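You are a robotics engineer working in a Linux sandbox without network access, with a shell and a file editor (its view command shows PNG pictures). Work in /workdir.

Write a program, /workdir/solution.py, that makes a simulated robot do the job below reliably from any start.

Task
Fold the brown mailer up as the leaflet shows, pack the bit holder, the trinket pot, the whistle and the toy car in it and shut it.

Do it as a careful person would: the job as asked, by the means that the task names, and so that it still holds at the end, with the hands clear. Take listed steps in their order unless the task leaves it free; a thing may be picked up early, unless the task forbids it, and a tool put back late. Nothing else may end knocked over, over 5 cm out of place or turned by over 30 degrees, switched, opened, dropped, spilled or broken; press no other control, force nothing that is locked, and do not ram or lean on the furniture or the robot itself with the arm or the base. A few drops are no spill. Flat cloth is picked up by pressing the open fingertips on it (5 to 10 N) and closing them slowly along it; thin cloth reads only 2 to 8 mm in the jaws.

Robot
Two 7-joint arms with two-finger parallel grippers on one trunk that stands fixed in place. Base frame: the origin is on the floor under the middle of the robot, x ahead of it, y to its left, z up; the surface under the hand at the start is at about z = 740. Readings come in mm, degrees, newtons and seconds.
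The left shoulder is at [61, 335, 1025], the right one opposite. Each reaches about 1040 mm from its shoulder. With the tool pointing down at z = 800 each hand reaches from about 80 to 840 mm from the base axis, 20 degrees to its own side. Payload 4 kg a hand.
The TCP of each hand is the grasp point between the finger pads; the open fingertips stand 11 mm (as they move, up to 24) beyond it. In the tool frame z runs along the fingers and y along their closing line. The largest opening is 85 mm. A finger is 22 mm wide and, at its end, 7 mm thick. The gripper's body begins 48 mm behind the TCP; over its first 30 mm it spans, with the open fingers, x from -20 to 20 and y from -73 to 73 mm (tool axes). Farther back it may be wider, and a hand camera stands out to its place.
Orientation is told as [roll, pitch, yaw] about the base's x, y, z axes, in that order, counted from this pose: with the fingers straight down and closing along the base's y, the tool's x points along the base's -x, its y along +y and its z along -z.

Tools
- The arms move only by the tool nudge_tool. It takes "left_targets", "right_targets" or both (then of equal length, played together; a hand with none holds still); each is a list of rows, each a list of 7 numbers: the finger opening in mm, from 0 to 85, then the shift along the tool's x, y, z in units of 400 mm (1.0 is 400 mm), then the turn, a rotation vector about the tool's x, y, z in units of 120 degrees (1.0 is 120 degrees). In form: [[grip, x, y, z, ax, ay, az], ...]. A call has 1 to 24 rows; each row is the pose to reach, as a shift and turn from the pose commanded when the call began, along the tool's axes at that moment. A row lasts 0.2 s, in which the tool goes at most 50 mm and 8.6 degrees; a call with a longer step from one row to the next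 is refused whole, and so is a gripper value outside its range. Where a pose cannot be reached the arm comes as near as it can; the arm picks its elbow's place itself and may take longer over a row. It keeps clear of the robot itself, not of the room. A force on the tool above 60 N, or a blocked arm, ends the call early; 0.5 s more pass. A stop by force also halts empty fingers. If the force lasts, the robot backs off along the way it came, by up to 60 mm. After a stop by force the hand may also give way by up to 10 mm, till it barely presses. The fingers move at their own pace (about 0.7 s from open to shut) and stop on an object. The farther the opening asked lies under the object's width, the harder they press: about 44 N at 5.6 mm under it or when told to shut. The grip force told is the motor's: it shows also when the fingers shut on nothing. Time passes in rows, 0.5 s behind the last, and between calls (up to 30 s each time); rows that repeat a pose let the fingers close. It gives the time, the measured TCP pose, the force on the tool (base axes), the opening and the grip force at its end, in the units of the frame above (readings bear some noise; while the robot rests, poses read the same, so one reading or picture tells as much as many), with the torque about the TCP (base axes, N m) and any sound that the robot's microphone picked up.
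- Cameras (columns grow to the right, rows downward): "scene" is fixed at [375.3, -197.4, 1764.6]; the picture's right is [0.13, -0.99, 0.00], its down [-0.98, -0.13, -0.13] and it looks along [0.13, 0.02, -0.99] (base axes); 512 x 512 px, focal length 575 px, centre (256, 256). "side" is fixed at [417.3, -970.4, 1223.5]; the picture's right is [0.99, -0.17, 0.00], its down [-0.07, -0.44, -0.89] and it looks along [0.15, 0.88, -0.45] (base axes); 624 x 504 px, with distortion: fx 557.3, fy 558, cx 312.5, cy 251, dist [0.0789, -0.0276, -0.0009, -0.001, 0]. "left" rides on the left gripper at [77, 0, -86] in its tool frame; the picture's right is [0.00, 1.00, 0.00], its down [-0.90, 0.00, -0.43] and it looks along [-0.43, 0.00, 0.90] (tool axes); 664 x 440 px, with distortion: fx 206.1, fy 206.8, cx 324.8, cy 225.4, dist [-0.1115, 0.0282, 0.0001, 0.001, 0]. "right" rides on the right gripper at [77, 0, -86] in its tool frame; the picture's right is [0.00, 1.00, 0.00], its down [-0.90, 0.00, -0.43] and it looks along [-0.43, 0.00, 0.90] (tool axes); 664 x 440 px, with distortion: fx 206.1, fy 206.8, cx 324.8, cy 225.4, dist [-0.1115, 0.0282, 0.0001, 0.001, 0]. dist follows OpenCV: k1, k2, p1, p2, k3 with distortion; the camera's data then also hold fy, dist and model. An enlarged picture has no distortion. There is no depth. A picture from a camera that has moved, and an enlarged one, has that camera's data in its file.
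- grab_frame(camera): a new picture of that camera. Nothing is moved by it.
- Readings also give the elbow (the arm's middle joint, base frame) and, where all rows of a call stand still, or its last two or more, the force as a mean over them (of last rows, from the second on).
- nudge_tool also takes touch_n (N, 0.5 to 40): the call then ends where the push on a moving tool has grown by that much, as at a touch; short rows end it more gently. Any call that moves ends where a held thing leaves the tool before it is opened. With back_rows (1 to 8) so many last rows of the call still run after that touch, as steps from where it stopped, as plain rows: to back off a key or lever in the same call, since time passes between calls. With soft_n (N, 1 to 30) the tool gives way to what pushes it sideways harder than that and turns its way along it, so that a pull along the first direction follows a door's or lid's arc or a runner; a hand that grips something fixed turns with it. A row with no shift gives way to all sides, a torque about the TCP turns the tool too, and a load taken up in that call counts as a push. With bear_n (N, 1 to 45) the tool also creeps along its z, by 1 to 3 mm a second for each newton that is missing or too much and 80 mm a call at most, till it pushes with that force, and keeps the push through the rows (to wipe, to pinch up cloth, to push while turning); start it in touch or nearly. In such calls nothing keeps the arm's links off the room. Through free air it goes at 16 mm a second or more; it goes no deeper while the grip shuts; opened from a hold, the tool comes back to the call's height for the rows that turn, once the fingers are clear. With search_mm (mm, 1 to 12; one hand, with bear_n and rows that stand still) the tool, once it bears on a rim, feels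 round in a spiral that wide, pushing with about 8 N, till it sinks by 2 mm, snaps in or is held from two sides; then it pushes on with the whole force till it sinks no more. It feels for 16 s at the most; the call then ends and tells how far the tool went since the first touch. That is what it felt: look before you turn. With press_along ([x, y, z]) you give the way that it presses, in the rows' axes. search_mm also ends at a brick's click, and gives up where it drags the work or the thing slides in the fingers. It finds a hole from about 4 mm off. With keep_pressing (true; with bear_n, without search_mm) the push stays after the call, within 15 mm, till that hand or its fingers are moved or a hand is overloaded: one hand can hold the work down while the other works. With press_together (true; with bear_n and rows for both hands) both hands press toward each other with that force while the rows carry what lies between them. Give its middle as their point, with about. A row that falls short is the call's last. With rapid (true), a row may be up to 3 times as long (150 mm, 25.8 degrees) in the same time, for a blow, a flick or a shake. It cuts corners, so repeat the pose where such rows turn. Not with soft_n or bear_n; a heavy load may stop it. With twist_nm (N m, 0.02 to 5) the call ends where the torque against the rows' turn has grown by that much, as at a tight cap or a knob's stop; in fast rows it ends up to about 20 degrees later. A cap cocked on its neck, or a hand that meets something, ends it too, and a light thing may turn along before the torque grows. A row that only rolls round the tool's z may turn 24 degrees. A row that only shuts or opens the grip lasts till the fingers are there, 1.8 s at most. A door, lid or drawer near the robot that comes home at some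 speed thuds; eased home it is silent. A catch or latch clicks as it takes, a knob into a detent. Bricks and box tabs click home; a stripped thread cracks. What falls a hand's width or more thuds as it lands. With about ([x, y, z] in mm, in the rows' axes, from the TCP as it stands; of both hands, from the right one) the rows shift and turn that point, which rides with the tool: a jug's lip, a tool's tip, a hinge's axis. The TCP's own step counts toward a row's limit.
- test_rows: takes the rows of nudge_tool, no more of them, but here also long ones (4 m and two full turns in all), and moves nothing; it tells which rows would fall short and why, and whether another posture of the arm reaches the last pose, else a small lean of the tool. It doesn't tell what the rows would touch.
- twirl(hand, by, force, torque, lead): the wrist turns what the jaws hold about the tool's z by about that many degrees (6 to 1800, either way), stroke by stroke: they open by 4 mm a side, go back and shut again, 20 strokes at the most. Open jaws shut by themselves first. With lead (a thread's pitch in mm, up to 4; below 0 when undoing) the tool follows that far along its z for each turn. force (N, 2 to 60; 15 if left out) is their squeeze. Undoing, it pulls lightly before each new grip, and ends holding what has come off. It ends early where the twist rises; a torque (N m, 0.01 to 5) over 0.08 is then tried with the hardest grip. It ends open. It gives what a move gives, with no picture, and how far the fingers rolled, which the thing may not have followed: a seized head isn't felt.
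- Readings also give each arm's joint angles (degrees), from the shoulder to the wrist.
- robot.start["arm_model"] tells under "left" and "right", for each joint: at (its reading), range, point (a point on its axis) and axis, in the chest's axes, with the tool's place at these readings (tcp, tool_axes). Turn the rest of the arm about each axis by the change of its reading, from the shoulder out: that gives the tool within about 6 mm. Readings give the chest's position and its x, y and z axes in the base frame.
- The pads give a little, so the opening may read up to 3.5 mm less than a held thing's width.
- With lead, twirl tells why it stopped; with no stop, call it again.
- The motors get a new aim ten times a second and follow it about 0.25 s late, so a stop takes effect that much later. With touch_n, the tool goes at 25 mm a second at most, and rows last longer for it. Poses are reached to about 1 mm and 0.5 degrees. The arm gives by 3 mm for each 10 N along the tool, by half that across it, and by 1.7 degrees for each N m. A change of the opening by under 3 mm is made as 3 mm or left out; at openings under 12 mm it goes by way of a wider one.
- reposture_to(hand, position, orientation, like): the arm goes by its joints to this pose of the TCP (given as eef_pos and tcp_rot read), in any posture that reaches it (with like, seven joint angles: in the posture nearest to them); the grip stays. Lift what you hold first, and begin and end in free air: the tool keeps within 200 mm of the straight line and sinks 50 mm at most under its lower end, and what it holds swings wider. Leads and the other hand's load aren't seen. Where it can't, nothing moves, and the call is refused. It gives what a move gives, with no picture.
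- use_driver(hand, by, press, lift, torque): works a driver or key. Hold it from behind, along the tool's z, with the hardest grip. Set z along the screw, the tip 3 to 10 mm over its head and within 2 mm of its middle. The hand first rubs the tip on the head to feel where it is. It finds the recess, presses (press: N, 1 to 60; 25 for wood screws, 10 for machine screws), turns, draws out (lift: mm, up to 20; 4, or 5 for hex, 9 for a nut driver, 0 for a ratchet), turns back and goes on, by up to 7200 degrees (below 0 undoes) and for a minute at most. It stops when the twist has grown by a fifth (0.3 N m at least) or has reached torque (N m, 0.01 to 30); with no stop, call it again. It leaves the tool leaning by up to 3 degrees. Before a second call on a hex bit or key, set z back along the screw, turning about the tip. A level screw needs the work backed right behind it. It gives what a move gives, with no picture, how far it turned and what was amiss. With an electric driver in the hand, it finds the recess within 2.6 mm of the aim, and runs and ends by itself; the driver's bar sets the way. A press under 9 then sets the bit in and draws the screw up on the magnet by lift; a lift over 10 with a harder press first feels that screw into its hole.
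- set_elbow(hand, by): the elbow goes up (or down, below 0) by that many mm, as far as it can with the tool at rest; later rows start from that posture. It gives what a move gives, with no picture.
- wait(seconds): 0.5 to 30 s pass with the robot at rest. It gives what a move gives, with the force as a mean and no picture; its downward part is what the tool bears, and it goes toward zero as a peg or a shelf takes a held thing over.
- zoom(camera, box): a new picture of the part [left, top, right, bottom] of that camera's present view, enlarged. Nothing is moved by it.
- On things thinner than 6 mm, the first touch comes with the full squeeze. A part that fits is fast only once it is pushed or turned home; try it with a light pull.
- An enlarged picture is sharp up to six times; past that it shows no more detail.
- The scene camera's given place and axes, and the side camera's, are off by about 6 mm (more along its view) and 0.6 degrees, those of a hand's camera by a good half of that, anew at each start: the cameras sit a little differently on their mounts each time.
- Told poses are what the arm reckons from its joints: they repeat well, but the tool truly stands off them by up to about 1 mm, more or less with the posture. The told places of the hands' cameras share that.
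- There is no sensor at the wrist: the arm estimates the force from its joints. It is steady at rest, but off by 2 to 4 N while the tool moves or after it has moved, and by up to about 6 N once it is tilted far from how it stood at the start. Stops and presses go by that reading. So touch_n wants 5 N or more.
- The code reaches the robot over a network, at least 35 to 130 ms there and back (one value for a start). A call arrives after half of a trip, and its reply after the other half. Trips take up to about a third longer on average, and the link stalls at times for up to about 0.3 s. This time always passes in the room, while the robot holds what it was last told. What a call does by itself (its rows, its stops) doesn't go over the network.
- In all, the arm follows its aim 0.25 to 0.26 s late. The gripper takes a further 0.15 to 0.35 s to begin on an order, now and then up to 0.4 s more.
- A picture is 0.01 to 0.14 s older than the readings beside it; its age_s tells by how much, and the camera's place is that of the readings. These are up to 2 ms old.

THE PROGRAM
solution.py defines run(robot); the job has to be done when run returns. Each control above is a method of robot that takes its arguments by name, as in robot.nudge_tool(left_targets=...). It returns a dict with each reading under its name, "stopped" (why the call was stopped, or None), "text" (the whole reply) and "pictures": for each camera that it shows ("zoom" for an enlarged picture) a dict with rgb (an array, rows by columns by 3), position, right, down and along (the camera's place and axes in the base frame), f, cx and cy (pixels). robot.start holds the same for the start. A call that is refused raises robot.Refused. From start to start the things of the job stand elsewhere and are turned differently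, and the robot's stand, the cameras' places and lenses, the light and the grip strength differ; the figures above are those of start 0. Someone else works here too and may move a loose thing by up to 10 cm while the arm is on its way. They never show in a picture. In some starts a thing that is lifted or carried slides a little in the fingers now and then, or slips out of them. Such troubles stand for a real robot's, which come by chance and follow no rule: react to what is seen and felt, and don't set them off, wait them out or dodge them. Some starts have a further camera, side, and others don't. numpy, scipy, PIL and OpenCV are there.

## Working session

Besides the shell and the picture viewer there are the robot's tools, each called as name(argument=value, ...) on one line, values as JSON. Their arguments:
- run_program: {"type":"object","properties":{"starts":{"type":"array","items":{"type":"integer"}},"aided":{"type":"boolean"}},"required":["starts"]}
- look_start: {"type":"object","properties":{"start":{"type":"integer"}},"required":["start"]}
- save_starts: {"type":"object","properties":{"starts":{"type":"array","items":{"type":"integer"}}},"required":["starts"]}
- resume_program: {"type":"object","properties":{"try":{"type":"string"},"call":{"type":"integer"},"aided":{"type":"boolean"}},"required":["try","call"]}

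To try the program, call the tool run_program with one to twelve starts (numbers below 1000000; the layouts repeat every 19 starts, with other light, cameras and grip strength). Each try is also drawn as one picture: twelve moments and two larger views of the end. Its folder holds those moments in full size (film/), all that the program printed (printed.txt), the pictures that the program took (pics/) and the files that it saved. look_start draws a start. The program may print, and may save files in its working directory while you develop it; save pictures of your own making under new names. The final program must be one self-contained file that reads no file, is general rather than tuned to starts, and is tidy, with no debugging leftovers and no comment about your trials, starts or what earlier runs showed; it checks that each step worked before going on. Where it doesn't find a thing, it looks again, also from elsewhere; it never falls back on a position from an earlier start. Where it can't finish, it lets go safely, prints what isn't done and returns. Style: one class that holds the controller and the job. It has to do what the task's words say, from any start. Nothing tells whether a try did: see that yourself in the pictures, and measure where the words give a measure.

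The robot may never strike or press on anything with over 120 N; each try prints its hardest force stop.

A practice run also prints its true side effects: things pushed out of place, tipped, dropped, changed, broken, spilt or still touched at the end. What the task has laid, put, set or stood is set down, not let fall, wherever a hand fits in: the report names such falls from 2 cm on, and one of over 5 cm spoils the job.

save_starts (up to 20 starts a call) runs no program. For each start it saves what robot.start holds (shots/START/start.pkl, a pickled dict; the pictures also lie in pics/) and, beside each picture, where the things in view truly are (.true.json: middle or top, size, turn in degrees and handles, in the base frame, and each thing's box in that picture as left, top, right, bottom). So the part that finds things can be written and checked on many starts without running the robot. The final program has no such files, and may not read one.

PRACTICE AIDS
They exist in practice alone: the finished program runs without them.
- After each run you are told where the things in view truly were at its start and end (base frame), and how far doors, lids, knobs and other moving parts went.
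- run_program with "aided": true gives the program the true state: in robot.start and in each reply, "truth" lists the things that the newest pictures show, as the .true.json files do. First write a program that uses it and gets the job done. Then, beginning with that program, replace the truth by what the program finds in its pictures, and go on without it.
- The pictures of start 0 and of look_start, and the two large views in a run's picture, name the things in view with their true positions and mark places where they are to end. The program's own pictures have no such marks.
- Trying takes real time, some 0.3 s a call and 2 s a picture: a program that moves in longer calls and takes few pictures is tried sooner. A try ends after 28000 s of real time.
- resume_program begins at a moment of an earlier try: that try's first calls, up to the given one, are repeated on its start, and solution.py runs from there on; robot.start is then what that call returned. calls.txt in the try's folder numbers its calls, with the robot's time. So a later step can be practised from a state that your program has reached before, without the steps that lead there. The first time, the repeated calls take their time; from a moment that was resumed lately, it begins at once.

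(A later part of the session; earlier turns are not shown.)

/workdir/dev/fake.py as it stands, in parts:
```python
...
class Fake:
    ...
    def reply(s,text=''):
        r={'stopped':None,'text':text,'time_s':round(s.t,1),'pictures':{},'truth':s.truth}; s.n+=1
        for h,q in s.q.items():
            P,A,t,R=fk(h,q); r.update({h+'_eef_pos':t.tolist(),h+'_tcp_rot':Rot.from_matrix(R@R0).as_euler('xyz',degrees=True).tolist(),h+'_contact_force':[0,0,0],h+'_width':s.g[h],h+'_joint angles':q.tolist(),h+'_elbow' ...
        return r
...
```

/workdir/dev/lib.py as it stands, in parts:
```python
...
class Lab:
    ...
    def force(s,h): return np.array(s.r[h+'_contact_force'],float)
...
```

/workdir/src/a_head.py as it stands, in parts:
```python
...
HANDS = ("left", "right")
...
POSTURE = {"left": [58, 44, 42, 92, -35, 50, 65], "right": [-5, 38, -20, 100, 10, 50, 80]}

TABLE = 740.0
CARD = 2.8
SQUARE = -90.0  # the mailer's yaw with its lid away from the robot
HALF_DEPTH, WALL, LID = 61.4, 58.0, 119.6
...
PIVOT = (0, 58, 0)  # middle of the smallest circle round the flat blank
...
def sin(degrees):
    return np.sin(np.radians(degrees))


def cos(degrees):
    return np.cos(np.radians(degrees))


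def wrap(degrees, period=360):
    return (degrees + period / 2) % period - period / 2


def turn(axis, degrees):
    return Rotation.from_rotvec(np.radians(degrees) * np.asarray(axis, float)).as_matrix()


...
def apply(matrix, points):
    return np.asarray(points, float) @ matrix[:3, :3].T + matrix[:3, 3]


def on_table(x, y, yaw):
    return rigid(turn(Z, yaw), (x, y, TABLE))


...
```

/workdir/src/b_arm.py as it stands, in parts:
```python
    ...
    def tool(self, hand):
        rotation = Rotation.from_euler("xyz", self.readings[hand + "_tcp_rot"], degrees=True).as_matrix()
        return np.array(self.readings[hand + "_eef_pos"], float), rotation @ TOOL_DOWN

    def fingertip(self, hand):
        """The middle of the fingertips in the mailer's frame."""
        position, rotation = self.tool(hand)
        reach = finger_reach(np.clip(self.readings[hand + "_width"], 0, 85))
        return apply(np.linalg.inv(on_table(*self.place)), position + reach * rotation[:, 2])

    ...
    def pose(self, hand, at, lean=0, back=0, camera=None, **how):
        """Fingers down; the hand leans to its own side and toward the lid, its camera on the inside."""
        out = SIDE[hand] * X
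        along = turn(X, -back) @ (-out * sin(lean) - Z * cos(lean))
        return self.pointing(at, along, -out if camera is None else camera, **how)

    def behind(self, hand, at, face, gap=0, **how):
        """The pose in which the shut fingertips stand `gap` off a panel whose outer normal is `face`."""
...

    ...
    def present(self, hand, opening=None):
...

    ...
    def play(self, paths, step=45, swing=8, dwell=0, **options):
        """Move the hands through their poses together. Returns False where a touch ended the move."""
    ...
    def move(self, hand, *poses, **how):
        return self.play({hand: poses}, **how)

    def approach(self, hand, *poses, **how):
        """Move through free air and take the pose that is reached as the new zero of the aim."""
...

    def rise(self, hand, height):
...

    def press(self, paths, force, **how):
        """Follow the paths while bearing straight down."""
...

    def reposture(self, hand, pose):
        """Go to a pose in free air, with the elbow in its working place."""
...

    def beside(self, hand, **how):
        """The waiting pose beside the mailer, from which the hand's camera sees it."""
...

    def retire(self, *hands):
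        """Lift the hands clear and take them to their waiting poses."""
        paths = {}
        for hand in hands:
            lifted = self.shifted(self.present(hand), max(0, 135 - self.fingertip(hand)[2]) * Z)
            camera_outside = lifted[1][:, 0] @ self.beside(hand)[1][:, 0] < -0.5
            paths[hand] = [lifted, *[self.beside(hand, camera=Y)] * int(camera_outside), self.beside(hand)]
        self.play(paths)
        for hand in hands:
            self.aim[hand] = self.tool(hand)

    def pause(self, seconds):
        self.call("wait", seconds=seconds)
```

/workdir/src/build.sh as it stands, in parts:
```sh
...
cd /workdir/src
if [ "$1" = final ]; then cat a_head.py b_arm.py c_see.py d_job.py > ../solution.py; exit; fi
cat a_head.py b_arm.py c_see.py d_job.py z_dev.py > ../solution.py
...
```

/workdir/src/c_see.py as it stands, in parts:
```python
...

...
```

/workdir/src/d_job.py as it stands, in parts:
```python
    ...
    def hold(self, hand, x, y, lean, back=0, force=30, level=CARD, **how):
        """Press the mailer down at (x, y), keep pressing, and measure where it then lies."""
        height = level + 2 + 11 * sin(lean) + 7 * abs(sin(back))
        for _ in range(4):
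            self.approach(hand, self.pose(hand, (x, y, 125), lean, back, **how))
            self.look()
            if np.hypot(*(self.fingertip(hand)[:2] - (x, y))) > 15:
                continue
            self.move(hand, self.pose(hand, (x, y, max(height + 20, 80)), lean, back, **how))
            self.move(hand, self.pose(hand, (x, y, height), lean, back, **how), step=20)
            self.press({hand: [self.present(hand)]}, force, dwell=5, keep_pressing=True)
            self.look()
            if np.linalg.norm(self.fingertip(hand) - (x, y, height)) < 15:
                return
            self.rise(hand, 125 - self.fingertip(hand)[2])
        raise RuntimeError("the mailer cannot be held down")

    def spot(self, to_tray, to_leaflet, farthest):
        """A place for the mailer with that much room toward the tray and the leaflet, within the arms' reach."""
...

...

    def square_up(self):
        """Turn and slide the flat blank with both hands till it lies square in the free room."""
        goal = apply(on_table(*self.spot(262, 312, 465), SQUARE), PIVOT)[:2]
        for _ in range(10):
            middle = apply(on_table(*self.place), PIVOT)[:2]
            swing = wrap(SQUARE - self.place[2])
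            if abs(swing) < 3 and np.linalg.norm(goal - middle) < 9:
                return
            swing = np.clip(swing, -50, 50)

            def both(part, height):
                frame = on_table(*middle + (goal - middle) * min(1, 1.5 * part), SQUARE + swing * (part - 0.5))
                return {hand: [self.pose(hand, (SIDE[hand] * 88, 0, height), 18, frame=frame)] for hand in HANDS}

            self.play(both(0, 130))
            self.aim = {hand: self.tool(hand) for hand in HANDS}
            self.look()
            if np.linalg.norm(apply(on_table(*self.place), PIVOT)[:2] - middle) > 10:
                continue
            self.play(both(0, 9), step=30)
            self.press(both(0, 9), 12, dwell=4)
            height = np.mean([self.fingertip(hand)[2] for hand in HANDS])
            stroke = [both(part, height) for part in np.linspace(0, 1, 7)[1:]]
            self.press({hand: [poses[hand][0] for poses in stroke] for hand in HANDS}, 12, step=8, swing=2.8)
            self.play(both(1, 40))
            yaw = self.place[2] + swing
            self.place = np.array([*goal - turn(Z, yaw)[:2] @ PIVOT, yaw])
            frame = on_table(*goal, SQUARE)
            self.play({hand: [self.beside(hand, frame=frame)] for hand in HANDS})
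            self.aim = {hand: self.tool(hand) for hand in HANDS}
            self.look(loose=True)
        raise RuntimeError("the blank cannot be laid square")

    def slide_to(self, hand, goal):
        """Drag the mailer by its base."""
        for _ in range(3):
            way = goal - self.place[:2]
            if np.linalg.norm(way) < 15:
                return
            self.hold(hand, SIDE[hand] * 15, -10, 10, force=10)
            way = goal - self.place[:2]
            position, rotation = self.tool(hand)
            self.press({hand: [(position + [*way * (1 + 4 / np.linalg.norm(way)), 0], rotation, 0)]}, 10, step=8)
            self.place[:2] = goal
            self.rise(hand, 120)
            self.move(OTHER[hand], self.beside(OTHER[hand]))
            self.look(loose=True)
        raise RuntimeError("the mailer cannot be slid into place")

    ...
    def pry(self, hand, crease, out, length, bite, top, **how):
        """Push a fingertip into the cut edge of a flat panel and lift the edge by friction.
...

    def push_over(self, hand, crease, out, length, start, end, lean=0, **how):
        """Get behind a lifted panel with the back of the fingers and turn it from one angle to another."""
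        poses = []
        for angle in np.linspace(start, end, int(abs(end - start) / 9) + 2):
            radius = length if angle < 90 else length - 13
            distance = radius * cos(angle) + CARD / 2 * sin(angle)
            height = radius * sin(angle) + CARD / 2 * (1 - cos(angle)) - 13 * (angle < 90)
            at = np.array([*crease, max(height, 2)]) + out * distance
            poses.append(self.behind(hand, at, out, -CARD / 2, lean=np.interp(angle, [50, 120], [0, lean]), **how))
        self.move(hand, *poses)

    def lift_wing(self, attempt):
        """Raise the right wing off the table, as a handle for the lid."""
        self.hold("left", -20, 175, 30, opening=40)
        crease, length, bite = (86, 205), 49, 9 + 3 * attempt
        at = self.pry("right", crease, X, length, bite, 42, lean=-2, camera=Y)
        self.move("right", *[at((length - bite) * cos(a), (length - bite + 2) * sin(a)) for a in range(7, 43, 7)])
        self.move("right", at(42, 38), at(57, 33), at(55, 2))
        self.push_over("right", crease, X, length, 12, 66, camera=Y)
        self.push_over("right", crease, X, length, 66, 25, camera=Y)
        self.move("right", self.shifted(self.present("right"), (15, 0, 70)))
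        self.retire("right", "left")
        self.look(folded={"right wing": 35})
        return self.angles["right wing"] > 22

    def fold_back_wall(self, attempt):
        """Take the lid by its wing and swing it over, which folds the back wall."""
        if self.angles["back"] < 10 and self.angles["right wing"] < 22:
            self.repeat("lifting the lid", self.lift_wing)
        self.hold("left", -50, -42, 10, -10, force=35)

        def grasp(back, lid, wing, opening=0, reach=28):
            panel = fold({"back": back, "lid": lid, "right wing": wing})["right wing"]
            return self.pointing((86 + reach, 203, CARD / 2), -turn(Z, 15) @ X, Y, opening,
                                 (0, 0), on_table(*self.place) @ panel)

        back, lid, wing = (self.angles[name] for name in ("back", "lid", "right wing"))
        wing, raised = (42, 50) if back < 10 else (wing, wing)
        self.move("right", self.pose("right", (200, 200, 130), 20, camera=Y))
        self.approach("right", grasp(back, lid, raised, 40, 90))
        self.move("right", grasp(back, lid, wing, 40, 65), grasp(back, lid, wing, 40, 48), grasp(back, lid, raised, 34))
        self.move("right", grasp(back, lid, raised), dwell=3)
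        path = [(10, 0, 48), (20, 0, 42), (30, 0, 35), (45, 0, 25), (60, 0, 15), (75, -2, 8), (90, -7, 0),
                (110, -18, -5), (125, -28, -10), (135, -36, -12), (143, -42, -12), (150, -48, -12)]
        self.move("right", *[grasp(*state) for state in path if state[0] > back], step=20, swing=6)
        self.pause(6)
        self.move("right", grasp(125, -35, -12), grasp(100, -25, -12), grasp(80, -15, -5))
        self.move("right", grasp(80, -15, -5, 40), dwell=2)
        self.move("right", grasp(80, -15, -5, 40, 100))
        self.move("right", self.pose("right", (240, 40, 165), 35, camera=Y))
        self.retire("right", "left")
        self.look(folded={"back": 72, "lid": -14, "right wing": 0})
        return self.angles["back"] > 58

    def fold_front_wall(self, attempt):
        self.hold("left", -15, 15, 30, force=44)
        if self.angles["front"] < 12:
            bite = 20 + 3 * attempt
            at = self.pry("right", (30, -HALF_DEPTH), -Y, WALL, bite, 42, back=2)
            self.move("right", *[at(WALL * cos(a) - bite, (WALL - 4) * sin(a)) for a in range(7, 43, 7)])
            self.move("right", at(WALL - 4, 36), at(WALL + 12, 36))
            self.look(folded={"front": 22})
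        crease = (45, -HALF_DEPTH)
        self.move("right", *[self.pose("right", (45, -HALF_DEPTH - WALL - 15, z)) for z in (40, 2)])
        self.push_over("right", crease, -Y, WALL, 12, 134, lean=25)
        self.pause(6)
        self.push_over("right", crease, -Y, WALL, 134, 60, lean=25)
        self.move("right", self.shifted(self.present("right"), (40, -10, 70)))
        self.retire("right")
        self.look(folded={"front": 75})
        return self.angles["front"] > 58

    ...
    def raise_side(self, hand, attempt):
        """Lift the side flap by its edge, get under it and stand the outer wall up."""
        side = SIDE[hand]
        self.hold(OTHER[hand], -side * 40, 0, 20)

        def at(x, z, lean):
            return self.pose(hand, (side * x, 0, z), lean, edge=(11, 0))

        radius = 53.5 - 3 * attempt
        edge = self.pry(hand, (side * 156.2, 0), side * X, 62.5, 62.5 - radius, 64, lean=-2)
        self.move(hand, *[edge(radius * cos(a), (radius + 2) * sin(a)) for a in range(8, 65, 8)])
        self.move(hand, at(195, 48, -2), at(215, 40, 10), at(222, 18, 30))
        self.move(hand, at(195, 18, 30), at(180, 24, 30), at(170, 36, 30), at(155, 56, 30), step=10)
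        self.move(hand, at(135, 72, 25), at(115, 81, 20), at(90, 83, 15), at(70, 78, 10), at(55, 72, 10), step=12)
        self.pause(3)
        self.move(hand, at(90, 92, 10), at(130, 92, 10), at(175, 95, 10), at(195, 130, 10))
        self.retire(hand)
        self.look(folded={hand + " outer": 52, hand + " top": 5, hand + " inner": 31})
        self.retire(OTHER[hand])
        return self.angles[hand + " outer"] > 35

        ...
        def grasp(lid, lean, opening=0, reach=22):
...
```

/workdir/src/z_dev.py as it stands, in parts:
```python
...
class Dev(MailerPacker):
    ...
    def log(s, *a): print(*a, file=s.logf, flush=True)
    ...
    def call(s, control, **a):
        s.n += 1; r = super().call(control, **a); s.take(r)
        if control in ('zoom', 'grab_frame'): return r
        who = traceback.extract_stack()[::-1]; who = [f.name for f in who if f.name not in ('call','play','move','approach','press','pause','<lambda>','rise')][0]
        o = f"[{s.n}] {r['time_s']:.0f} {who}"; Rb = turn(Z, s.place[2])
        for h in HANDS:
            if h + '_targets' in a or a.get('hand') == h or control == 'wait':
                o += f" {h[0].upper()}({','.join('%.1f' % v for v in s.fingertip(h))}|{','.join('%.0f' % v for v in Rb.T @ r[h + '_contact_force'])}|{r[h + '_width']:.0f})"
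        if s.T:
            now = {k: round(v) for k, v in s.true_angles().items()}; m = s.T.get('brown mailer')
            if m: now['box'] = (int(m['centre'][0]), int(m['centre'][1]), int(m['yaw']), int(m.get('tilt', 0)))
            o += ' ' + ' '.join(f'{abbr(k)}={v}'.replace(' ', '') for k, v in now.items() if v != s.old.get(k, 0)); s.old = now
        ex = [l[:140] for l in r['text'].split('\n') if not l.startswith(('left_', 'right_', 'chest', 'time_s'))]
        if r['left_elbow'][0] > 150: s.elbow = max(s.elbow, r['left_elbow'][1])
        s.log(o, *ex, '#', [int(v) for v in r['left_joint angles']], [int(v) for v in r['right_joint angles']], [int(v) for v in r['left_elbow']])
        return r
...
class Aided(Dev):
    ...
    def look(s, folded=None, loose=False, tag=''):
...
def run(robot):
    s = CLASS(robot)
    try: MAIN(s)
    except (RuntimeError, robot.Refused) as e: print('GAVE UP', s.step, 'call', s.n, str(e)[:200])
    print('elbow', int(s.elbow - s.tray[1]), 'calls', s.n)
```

```bash
cd /workdir; sed -i "s/('left_', 'right_', 'chest', 'time_s')/('left', 'right', 'chest', 'time_s')/" src/z_dev.py; cat > dev/lg.sh <<'EOF'
#!/bin/bash
# lg.sh RUN 'step' [n] [j]  : log lines of a step
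f=$(ls -d /workdir/runs/$1* | tail -1)/log.txt
awk -v p="== $2" 'index($0,p)==1{on=1;print;next} /^==/{on=0} on' $f | sed -E 's/(left|right) joints allow[^]]*\]//g' | head -${3:-60} | if [ -z "$4" ]; then sed 's/#.*//' | grep -v '^  look.*{}$'; else cat; fi | cut -c1-230
EOF
chmod +x dev/lg.sh; dev/lg.sh 068_start11 finding 12 j; for k in 0 8; do dev/lg.sh 068_start$k 'the front' 12 | tail -7; done; dev/lg.sh 068_start0 laying 60 | grep -v "|0,0,0"| cut -c1-140; tail -3 runs/068_start17/log.txt | cut -c1-420
```

```text
== finding the blank call 0
[1] 3 reposture R(327.3,430.2,312.5|1,-1,1|85) box=(428,-128,-88,0) # [-31, 26, -59, 90, 23, 76, 148] [-31, 10, -27, 93, -5, 77, 94] [214, 432, 1403]
[2] 8 reposture L(-27.7,429.8,313.0|-1,0,-1|85)  # [44, 18, 16, 81, -14, 75, 63] [-31, 11, -27, 93, -5, 77, 95] [161, 237, 1421]
[3] 10 survey L(-25.5,429.7,300.3|-1,0,-1|0) R(325.1,430.4,299.8|2,0,1|0)    # [44, 18, 16, 81, -14, 75, 63] [-31, 11, -27, 93, -5, 77, 95] [161, 237, 1422]
  look 1 [428.0, -128.0, -88.0] {}
[9] 14 survey L(-134.8,-66.7,189.0|-1,0,-1|0) R(125.2,-77.6,190.8|0,0,0|0)    # [78, 20, 33, 103, -4, 52, -45] [-16, 0, -33, 126, 3, 44, -19] [96, 183, 1418]
  look 2 [428.0, -128.0, -88.0] {}
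[12] 17 survey L(-200.8,50.5,164.8|-0,-1,-0|0) R(199.1,35.1,164.5|-0,2,0|0)    # [4, 27, -20, 100, -12, 46, 76] [-48, 33, -49, 101, 6, 56, 90] [249, 320, 1399]
  look 3 [428.0, -128.0, -88.0] {}
[153] 204 hold L(-14.9,14.4,9.0|-2,1,-1|0)   
[154] 206 hold L(-11.9,17.7,8.0|-16,-9,38|0) box=(482,-273,-93,0)  
[157] 209 pry R(30.5,-133.0,8.7|0,1,1|0)   
[158] 212 pry R(32.1,-115.8,0.2|3,-13,7|0) box=(489,-275,-92,0)  
[159] 214 fold_front_wall R(32.1,-100.8,35.9|4,-14,7|0) front=39 box=(491,-276,-91,0)  
[160] 215 fold_front_wall R(29.5,-137.7,35.6|1,2,-0|0) front=14  
  look 31 [491.0, -276.0, -91.0] {'front': 14}
[93] 125 hold L(-14.9,15.1,10.3|0,-1,1|0)   
[94] 127 hold L(-14.3,15.6,7.3|-14,-12,45|0) box=(420,-180,-92,0)  
[97] 130 pry R(30.3,-131.5,8.4|-1,0,1|0)   
[98] 133 pry R(33.5,-116.5,0.4|2,-16,8|0) front=0 box=(427,-182,-91,0)  
[99] 135 fold_front_wall R(34.1,-101.6,35.9|5,-15,6|0) front=38 box=(429,-182,-91,0)  
[100] 136 fold_front_wall R(30.5,-138.2,36.3|-1,0,1|0) front=14  
  look 19 [429.0, -182.0, -91.0] {'front': 14}
== laying it square call 14
[15] 19 square_up L(17.2,-29.2,130.5|0,-1,0|0) R(-18.5,144.3,130.3|-1,-1,-1|0)    
[19] 23 square_up L(18.5,-26.8,5.7|4,-2,12|0) R(-18.7,143.8,5.8|-1,0,12|0)    
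[20] 28 square_up L(37.5,27.6,6.2|-5,-7,10|0) R(-111.5,117.2,6.1|2,5,11|0) box=(458,-208,166,0)   
[21] 29 square_up L(48.9,36.2,30.4|-0,-1,-1|0) R(-111.6,111.8,36.2|0,1,0|0)    
[22] 31 square_up L(-25.4,-140.6,155.1|-1,-0,-1|0) R(59.2,248.0,159.9|-0,-0,0|0)    
[25] 34 square_up L(-18.0,-28.7,132.0|-1,-1,0|0) R(17.1,144.8,129.9|-0,0,-0|0)    
[28] 36 square_up L(-16.9,-29.0,7.8|-1,-0,1|0) R(16.7,143.5,8.8|-1,1,0|0)    
[29] 38 square_up L(-17.0,-29.0,5.8|3,-3,12|0) R(16.8,143.7,5.8|0,1,13|0)    
[30] 42 square_up L(35.9,-12.1,6.1|-6,-5,11|0) R(-67.3,128.2,6.3|4,3,10|0) box=(448,-212,179,0)   
[31] 43 square_up L(50.2,-9.6,28.3|0,-1,-1|0) R(-68.1,124.9,35.0|-0,-1,1|0) box=(447,-212,179,0)   
[32] 44 square_up L(-100.8,-114.9,155.8|-1,-1,-0|0) R(129.4,211.2,159.5|-1,1,-0|0)    
[35] 46 square_up L(-35.2,-21.6,130.1|-0,-1,0|0) R(36.7,138.0,129.4|-1,1,-1|0)    
[38] 48 square_up L(-36.8,-23.2,8.4|-1,-1,0|0) R(35.1,138.0,9.4|0,1,0|0)    
[39] 50 square_up L(-36.7,-23.0,6.1|3,-4,13|0) R(35.1,138.2,5.8|1,0,11|0)    
[40] 54 square_up L(20.5,-24.5,6.4|-7,-3,11|0) R(-47.0,135.8,6.2|5,5,11|0) box=(440,-213,-172,0)   
[41] 55 square_up L(36.5,-24.1,29.1|-0,-0,-0|0) R(-50.8,131.8,35.4|0,1,-1|0) box=(438,-213,-172,0)   
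[42] 56 square_up L(-137.5,-88.5,155.1|-2,-0,-0|0) R(159.5,178.1,160.4|-0,1,0|0)    
[45] 58 square_up L(-47.5,-14.9,129.1|-1,-1,0|0) R(48.1,131.5,129.0|-1,1,0|0)    
[48] 60 square_up L(-47.7,-16.0,8.5|-1,-1,0|0) R(47.1,131.3,8.5|-0,1,-0|0)    
[49] 61 square_up L(-48.0,-15.5,5.9|2,-6,12|0) R(47.1,131.3,6.0|2,1,12|0)    
[50] 66 square_up L(7.1,-26.9,6.4|-8,-2,11|0) R(-33.9,142.1,6.2|7,2,12|0) box=(432,-214,-163,0)   
[51] 66 square_up L(23.4,-31.0,27.3|0,-0,-2|0) R(-37.7,139.2,35.6|-0,2,-0|0) box=(432,-214,-162,0)   
[52] 68 square_up L(-159.1,-64.5,155.0|-1,-0,-1|0) R(176.2,152.2,161.0|0,-0,-1|0)    
[55] 70 square_up L(-59.7,-5.8,130.8|-1,-1,-0|0) R(60.3,122.4,129.2|0,1,0|0)    
[58] 72 square_up L(-60.9,-7.2,8.4|-2,0,0|0) R(58.3,121.4,8.3|0,0,-0|0)    
[59] 74 square_up L(-61.2,-6.8,6.0|0,-5,12|0) R(59.2,121.7,6.0|0,0,11|0)    
[60] 78 square_up L(-3.8,-26.7,6.2|-8,-2,12|0) R(-14.9,145.7,6.1|5,1,12|0) box=(419,-224,-143,0)   
[61] 80 square_up L(12.0,-31.7,28.3|-1,-0,0|0) R(-19.1,144.8,35.6|-1,2,-1|0) box=(417,-224,-143,0)   
[62] 82 square_up L(-176.8,-35.5,153.5|-2,-1,1|0) R(190.8,119.6,159.4|-1,2,0|0)    
[65] 84 square_up L(-77.8,16.7,131.5|-2,-1,1|0) R(77.4,99.7,130.2|1,1,0|0)    
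[68] 86 square_up L(-78.4,17.1,8.7|-2,-0,0|0) R(77.5,98.6,8.6|0,1,1|0)    
[69] 88 square_up L(-78.6,17.4,5.9|-0,-5,12|0) R(77.5,99.0,5.8|0,-0,12|0)    
[70] 92 square_up L(-29.5,-23.8,6.1|-7,1,11|0) R(15.6,144.5,6.1|5,0,11|0) box=(404,-250,-110,0)   
[71] 93 square_up L(-18.0,-32.7,30.4|-1,1,0|0) R(10.6,143.9,36.0|-2,0,0|0) box=(403,-250,-110,0)   
[72] 96 square_up L(-195.9,28.5,155.8|-0,0,-0|0) R(199.7,54.6,159.6|-0,-0,-0|0)    
[75] 97 square_up L(-86.8,42.2,128.7|-1,1,0|0) R(86.4,73.3,129.3|1,1,1|0)    
[78] 99 square_up L(-86.6,43.2,9.5|-2,1,0|0) R(86.7,73.1,8.7|-0,-0,0|0)    
[79] 101 square_up L(-86.2,43.5,6.0|-6,-4,13|0) R(87.1,73.2,6.0|-1,-1,11|0)    
[80] 104 square_up L(-80.5,19.3,6.2|-4,6,12|0) R(75.6,98.8,6.0|4,-2,10|0) box=(401,-262,-95,0)   
[81] 105 square_up L(-77.6,4.9,30.4|-2,1,-2|0) R(72.3,101.1,35.9|1,1,-0|0) box=(399,-262,-95,0)   
[82] 108 square_up L(-199.8,38.1,155.5|-2,2,-0|0) R(199.4,43.4,160.3|0,0,-0|0)    
[85] 110 square_up L(-87.9,54.1,130.6|-1,1,-1|0) R(88.0,61.5,130.0|0,0,-1|0)    
[88] 111 square_up L(-87.8,54.5,8.6|-1,-0,0|0) R(87.4,61.8,9.5|0,-0,1|0)    
[69] 96 fold_back_wall R(115.1,107.4,134.3|3,2,4|3) back=82 lid=-17 LBE=-1 RBE=-1 RW=-6 right joints allow a turn about the tool's z of: [290.0, -120.0] # [69, 52, 7, 79, -1, 33, 26] [-53, 80, -39, 54, -18, 105, 102] [181, 17, 1278]
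[70] 97 fold_back_wall R(113.7,107.7,132.5|2,4,0|40) back=77 RW=0 right joints allow a turn about the tool's z of: [290.0, -120.0] # [69, 52, 7, 79, -1, 33, 26] [-52, 80, -39, 55, -18, 104, 102] [181, 16, 1277]
[71] 98 fold_back_wall R(180.5,114.3,129.7|1,3,2|40)  right hand out of reach, approached as far as the arm can: row 2 (row 2: joint 6 at its end (1 is at the shoulder); short by 6.0 mm and 0.0  right joints allow a turn about the tool's z of: [270.0, -90.0] # [69, 52, 7, 79, -1, 33, 26] [-53, 88, -50, 36, -8, 117, 95] [182, 17, 1277]
```

View /workdir/runs/068_start8/film.png

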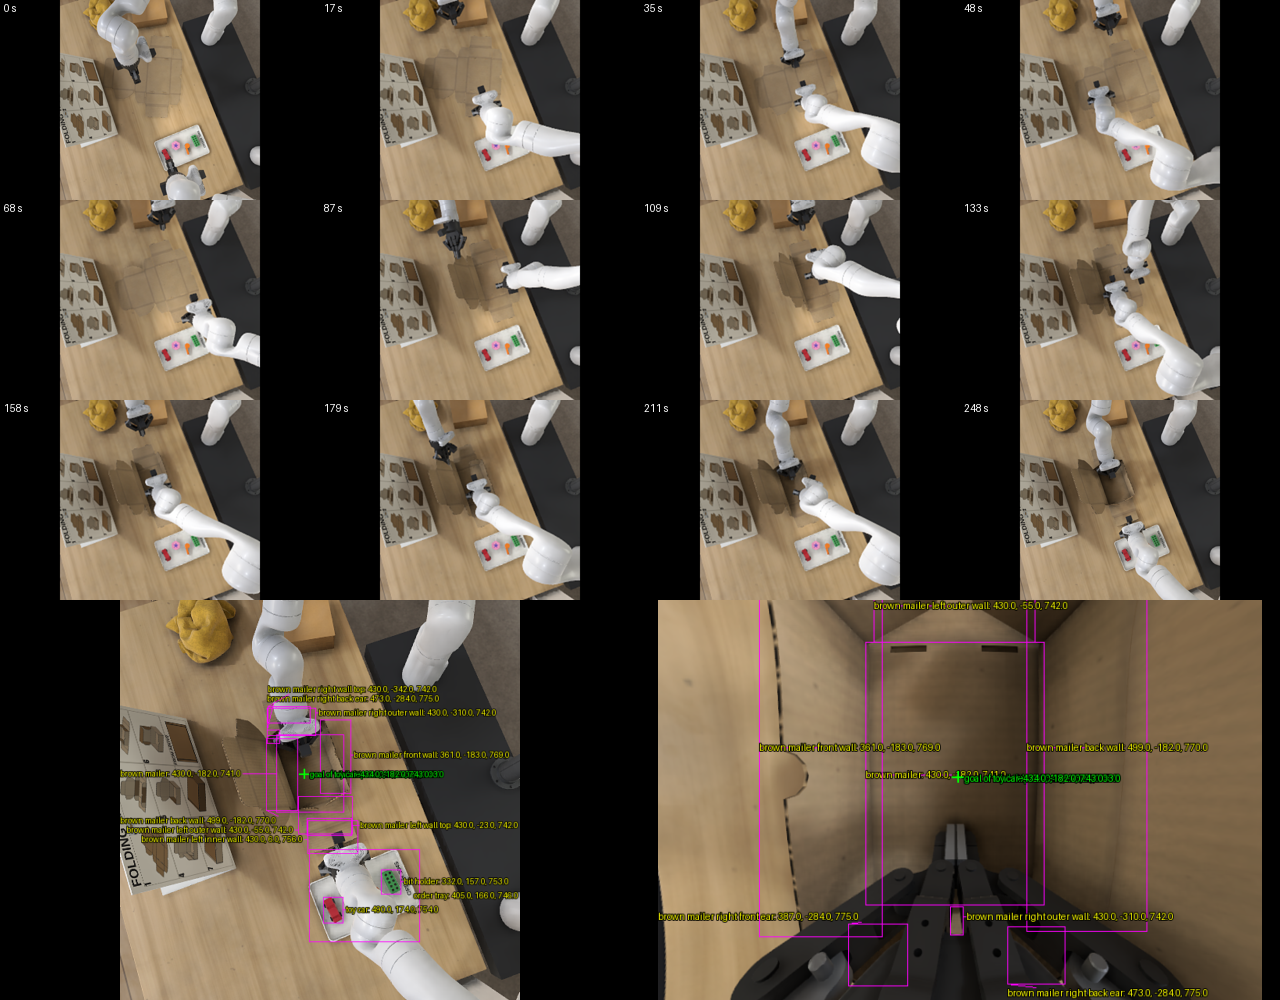

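```bash
cd /workdir; for k in 11 0 17 8; do dev/lg.sh 068_start$k 'lifting' 14 | grep -E "pry|lift_wing|hold" | sed -n '4p;6,7p'; done | cut -c1-120; for k in 11 8; do dev/lg.sh 068_start$k 'the left outer' 14 | tail -5|cut -c1-140; done;  dev/lg.sh 068_start0 'lifting' 60 | tail -16 | cut -c1-150; dev/lg.sh 068_start0 'sliding' 20 | cut -c1-120 | head -9
```

```text
[30] 38 hold L(-19.6,176.5,7.9|-10,-9,30|43)   
[34] 44 pry R(141.5,206.3,0.0|9,-1,4|0)   
[35] 46 lift_wing R(131.2,206.2,30.0|10,4,5|0) RW=38  
[100] 126 hold L(-17.7,177.4,8.0|-11,-7,28|42) box=(401,-266,-92,0)  
[104] 132 pry R(141.8,206.0,0.5|10,3,2|0)   
[105] 134 lift_wing R(130.8,205.8,30.4|9,1,4|0) RW=39  
[40] 46 hold L(-18.1,177.6,7.5|-8,-6,27|42) box=(395,-294,-90,0)  
[44] 53 pry R(141.6,205.2,-0.1|12,1,0|0)   
[45] 54 lift_wing R(130.5,205.2,30.7|9,0,4|0) RW=39  
[40] 48 hold L(-19.2,176.1,7.3|-7,-6,29|42)   
[44] 53 pry R(139.9,205.2,0.6|8,2,1|0)   
[45] 55 lift_wing R(129.9,205.4,29.5|8,-0,4|0) RW=37  
[169] 268 hold R(41.1,-0.2,5.9|2,-6,29|0)   
[172] 271 pry L(-234.8,-0.4,9.3|-1,-2,-2|0)   
[173] 274 pry L(-230.4,1.4,0.5|-14,-2,6|0)   
[174] 276 raise_side L(-192.7,-0.3,49.3|-4,-1,1|0) LT=13 LI=58 box=(522,-180,-85,0)  
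[175] 278 raise_side L(-229.8,-0.1,13.8|-1,-3,-0|0) LT=1 LI=26  the left upper arm leant on something, up to 26 N stops so far: 1 stopped in
[157] 239 hold R(40.5,0.6,6.2|1,-5,29|0)   
[160] 241 pry L(-235.6,-0.8,7.8|-0,-1,1|0)   
[161] 243 pry L(-231.0,0.6,0.0|-14,-1,4|0)   
[162] 246 raise_side L(-192.0,1.3,50.9|-4,-0,0|0) LO=2 LT=14 LI=58  
[163] 248 raise_side L(-218.5,-1.1,13.9|-1,-1,1|0) LO=1 LT=1 LI=27 box=(430,-182,-90,0)  the left upper arm leant on something, up to 29 N s
[117] 150 hold L(-49.5,-42.9,79.4|-1,-0,-1|0)   
[118] 151 hold L(-50.1,-42.1,7.1|-1,0,-1|0)   
[119] 153 hold L(-48.7,-41.4,4.3|-14,-5,35|0) box=(401,-267,-92,0)  
[122] 156 fold_back_wall R(200.0,199.1,130.0|0,1,-1|0)   
[123] 158 fold_back_wall R(144.4,202.2,69.3|-1,-1,-0|40)   
[124] 160 fold_back_wall R(104.8,203.1,21.6|1,-2,1|34) box=(401,-268,-92,0)  
[125] 162 fold_back_wall R(104.3,203.7,22.1|1,1,3|3) RW=50  
[126] 165 fold_back_wall R(113.5,134.7,123.3|2,3,-2|3) back=53 lid=4 RW=18  
[127] 169 fold_back_wall R(114.3,2.2,123.0|3,4,20|3) back=138 lid=-34 LBE=-7 RBE=-7 RW=-11  
[128] 175 fold_back_wall L(-48.1,-41.8,4.2|-12,-4,33|0) R(114.5,1.9,122.4|3,5,18|3) back=139 lid=-35 LBE=-10 RBE=-10 RW=-10 box=(401,-269,-92,0) 
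[129] 177 fold_back_wall R(115.3,108.8,134.3|3,-3,2|3) back=81 lid=-16 LBE=-1 RBE=-1 RW=-6  
[130] 178 fold_back_wall R(114.4,108.7,133.1|0,-2,-1|40) back=77 RW=1 box=(402,-269,-92,0)  
[131] 179 fold_back_wall R(186.4,114.7,130.2|-0,-1,-1|40)   
[132] 182 fold_back_wall R(240.1,40.0,164.8|1,-0,-1|0)   
[133] 186 retire L(-202.2,-15.3,140.0|-1,0,-1|0) R(201.0,-14.9,163.6|-1,1,-0|0) box=(401,-268,-92,0)   
  look 25 [401.0, -268.0, -92.0] {'back': -99, 'lid': -99, 'RW': 1}
== sliding call 135
[136] 189 hold L(-14.2,-10.1,126.7|-2,-0,-0|0) back=76  
[139] 191 hold L(-15.1,-9.1,79.3|-1,1,-1|0)   
[140] 192 hold L(-14.7,-9.2,6.5|-2,-0,-0|0)   
[141] 194 hold L(-14.1,-8.8,4.5|-4,-2,9|0)   
[144] 197 slide_to L(-15.4,79.6,4.5|-1,-5,9|0) back=70 box=(478,-271,-93,0)  
[145] 198 slide_to L(-14.9,-5.0,114.7|-2,0,-2|0) box=(479,-270,-93,0)  
[146] 200 slide_to R(200.2,-15.6,165.6|0,0,0|0)   
```

```bash
cd /workdir/src; python3 - <<'EOF'
s=open('d_job.py').read()
def between(s,a,b,new):
    i=s.index(a); j=s.index(b,i); return s[:i]+new+s[j:]
s=between(s,'    def square_up','    def slide_to','''    def square_up(self):
        """Turn and slide the flat blank with both hands till it lies square in the free room."""
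        goal = apply(on_table(*self.spot(250, 312, 465), SQUARE), PIVOT)[:2]
        for _ in range(12):
            way = goal - apply(on_table(*self.place), PIVOT)[:2]
            swing = wrap(SQUARE - self.place[2])
            if abs(swing) < 3 and np.linalg.norm(way) < 9:
                return
            self.stroke(way, np.clip(1.15 * swing, -40, 40) if np.linalg.norm(way) < 30 or abs(swing) < 25 else 0)
        raise RuntimeError("the blank cannot be laid square")

    def stroke(self, way, swing):
        """Press on two flaps at opposite ends of the blank and carry it along and round."""
        middle, yaw = apply(on_table(*self.place), PIVOT)[:2], self.place[2]
        ends = [((-190, 0), (190, 0)), ((0, -90), (0, 262)), ((-120, -88), (112, 190)), ((120, -88), (-112, 190))]
        ends += [pair[::-1] for pair in ends]
        ends = max(ends, key=lambda pair: turn(Z, yaw + swing / 2)[1, :2] @ np.subtract(*pair))

        def place(part):
            return np.array([*middle + way * part - turn(Z, yaw + swing * part)[:2] @ PIVOT, yaw + swing * part])

        def both(height, *parts):
            paths = {hand: [] for hand in HANDS}
            for hand, end in zip(HANDS, ends):
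                back = np.clip((420 - apply(on_table(*place(0.5)), (*end, 0))[0]) / 8, -10, 15)
                for part in parts:
                    x, y, _ = apply(on_table(*place(part)), (*end, 0))
                    frame = on_table(x, y, SQUARE + swing * (part - 0.5))
                    paths[hand].append(self.pose(hand, (0, 0, height), 10, back, frame=frame))
            return paths

        self.play(both(130, 0))
        self.aim = {hand: self.tool(hand) for hand in HANDS}
        self.look()
        if np.linalg.norm(self.place[:2] - place(0)[:2]) > 10:
            return
        self.play(both(9, 0), step=30)
        self.press(both(9, 0), 12, dwell=4)
        height = np.mean([self.fingertip(hand)[2] for hand in HANDS])
        self.press(both(height, *np.linspace(0, 1, 7)[1:]), 12, step=10, swing=2.8)
        self.play(both(60, 1))
        self.place = place(1)
        self.overlook(on_table(*middle + way, SQUARE))
        self.look(loose=True)

    def overlook(self, frame):
        """Take both hands to their waiting poses beside a place."""
        self.play({hand: [self.beside(hand, frame=frame)] for hand in HANDS})
        self.aim = {hand: self.tool(hand) for hand in HANDS}
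        self.tuck_elbow()

''')
s=s.replace('''            self.press({hand: [self.present(hand)]}, force, dwell=5, keep_pressing=True)
            self.look()
''','''            self.press({hand: [self.present(hand)]}, force, dwell=4, keep_pressing=True)
            if force > 20:  # the arm bends sideways under the push; take that strain off the card
                position, *rest = self.present(hand)
                eased = position + SIDE_GIVE * self.force(hand) * (1, 1, 0)
                self.press({hand: [(eased, *rest)]}, force, step=4, dwell=2, keep_pressing=True)
            self.look()
''')
s=between(s,'    def pry','    def push_over','''    def pry(self, hand, crease, out, length, bite, **how):
        """Push a fingertip into the cut edge of a flat panel and lift the edge by friction to about 40 degrees."""
        def at(distance, height):
            return self.behind(hand, np.array([*crease, height]) + out * distance, out, -CARD / 2, **how)

        self.approach(hand, at(length + 6, 110))
        for deep in bite + np.array([0, 2, 4, 2, 6]):
            self.approach(hand, at(length + 6, 50), at(length + 6, 8))
            self.move(hand, at(length + 6, -2.5), at(length - 2, -2), at(length - deep, -1), at(length - deep, -0.3), step=5)
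            self.move(hand, *[at(length * cos(a) - deep * cos(a / 1.5), (length - 6) * sin(a)) for a in range(7, 43, 7)])
            if self.force(hand) @ on_table(*self.place)[:3, :3] @ out > 4.5:
                return
            self.move(hand, at(length + 20, 50), at(length + 20, 130))
            self.look()
        raise RuntimeError("an edge of the blank cannot be lifted")

''')
s=between(s,'        crease, length, bite = (86, 205)','        self.push_over("right", crease, X, length, 12','''        crease, length = (86, 205), 49
        self.pry("right", crease, X, length, 9 + attempt, lean=-2, camera=Y)
        self.move("right", *[self.pose("right", (x, 205, z), camera=Y) for x, z in ((135, 38), (150, 33), (148, 2))])
''')
s=between(s,'            bite = 20 + 3 * attempt','        crease = (45','''            self.pry("right", (30, -HALF_DEPTH), -Y, WALL, 14 + attempt, back=2)
            self.move("right", self.pose("right", (30, -HALF_DEPTH - WALL - 19, 38)))
''')
s=between(s,'        radius = 53.5 - 3 * attempt','        self.move(hand, at(195, 18, 30)','''        self.pry(hand, (side * 156.2, 0), side * X, 62.5, 9 + attempt, lean=-2)
        self.move(hand, *[at(156.2 + 53 * cos(a), 55 * sin(a), -2) for a in (48, 56, 64)])
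        self.move(hand, at(195, 48, -2), at(215, 40, 10), at(222, 18, 30))
''')
s=between(s,'        self.move("right", grasp(125, -35, -12), grasp(100','        self.retire("right", "left")','''        self.move("right", grasp(125, -35, -12), grasp(100, -25, -10), grasp(80, -15, 5))
        self.move("right", grasp(80, -15, 5, 40), dwell=2)
        self.move("right", grasp(80, -15, 8, 40, 70))
        self.approach("right", self.pose("right", (220, 70, 165), 45, camera=Y))
''')
open('d_job.py','w').write(s)
s=open('b_arm.py').read()
s=between(s,'    def retire','    def pause','''    def tuck_elbow(self):
        """Keep the left elbow on the inside, away from whatever stands at that end of the table."""
        if self.readings["left_joint angles"][2] < POSTURE["left"][2] - 20:
            self.reposture("left", self.present("left"))

    def retire(self, *hands):
        """Lift the hands clear and take them to their waiting poses."""
        for hand in hands:
            if self.fingertip(hand)[2] < 115:
                self.rise(hand, 145 - self.fingertip(hand)[2])
            if self.aim[hand][1][:, 0] @ self.beside(hand)[1][:, 0] < -0.5:
                self.move(hand, self.beside(hand, camera=Y))
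            self.approach(hand, self.beside(hand))
            if hand == "left":
                self.tuck_elbow()

''')
s=s.replace('''    def fingertip(self''','''    def force(self, hand):
        return np.array(self.readings[hand + "_contact_force"], float)

    def fingertip(self''')
open('b_arm.py','w').write(s)
s=open('a_head.py').read()
s=s.replace('''
TABLE = 740.0''','''SIDE_GIVE = 0.5  # mm by which an arm gives sideways for each newton

TABLE = 740.0''')
open('a_head.py','w').write(s)
s=open('c_see.py').read()
s=s.replace('''        self.play({hand: [self.beside(hand, frame=frame)] for hand in HANDS})
''','''        self.overlook(frame)
''')
open('c_see.py','w').write(s)
s=open('z_dev.py').read()
s=s.replace("if r['left_elbow'][0] > 150: s.elbow = max(s.elbow, r['left_elbow'][1])","if s.tray is not None and r['left_elbow'][0] > s.tray[0] - 290 and r['left_elbow'][1] > s.elbow: s.elbow = r['left_elbow'][1]; s.elbow_at = s.n\n        if 'leant' in r['text']: print('LEANT', s.n)")
s=s.replace("int(s.elbow - s.tray[1]), 'calls'","int(s.elbow - s.tray[1]), 'at', getattr(s, 'elbow_at', 0), 'calls'")
s=s.replace("('left', 'right', 'chest', 'time_s'))]","('left_', 'right_', 'chest', 'time_s')) and 'joints allow' not in l]")
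open('z_dev.py','w').write(s)
s=open('../dev/fake.py').read()
s=s.replace("h+'_contact_force':[0,0,0]","h+'_contact_force':[-6,-6*(1 if h=='right' else -1),0]")
open('../dev/fake.py','w').write(s)
EOF
cd /workdir; src/build.sh Aided;  (python3 dev/kin.py 0 17 8 14 > /tmp/k1 2>&1 & python3 dev/kin.py 10 13 12 5 > /tmp/k2 2>&1; wait); cat /tmp/k1 /tmp/k2 | sed 's/elbow.*bad/bad/'
```

```text
0 t 618 tray [505.5  70. ] bad {}
17 t 580 tray [502.5  71.5] bad {}
8 t 595 tray [406.  165.5] bad {('the left ears', 'left'): '[ 31.  41.  -2. 112. -81.  19. 173.]'}
14 t 601 tray [513. 181.] bad {}
10 t 583 tray [555.5 270. ] bad {}
13 t 581 tray [451.5 238.5] bad {('the left ears', 'left'): '[ 18.  42.  -4. 110. -69.  24. 173.]'}
12 t 589 tray [459.5 165.5] bad {}
5 t 573 tray [456.5 177. ] bad {}
```

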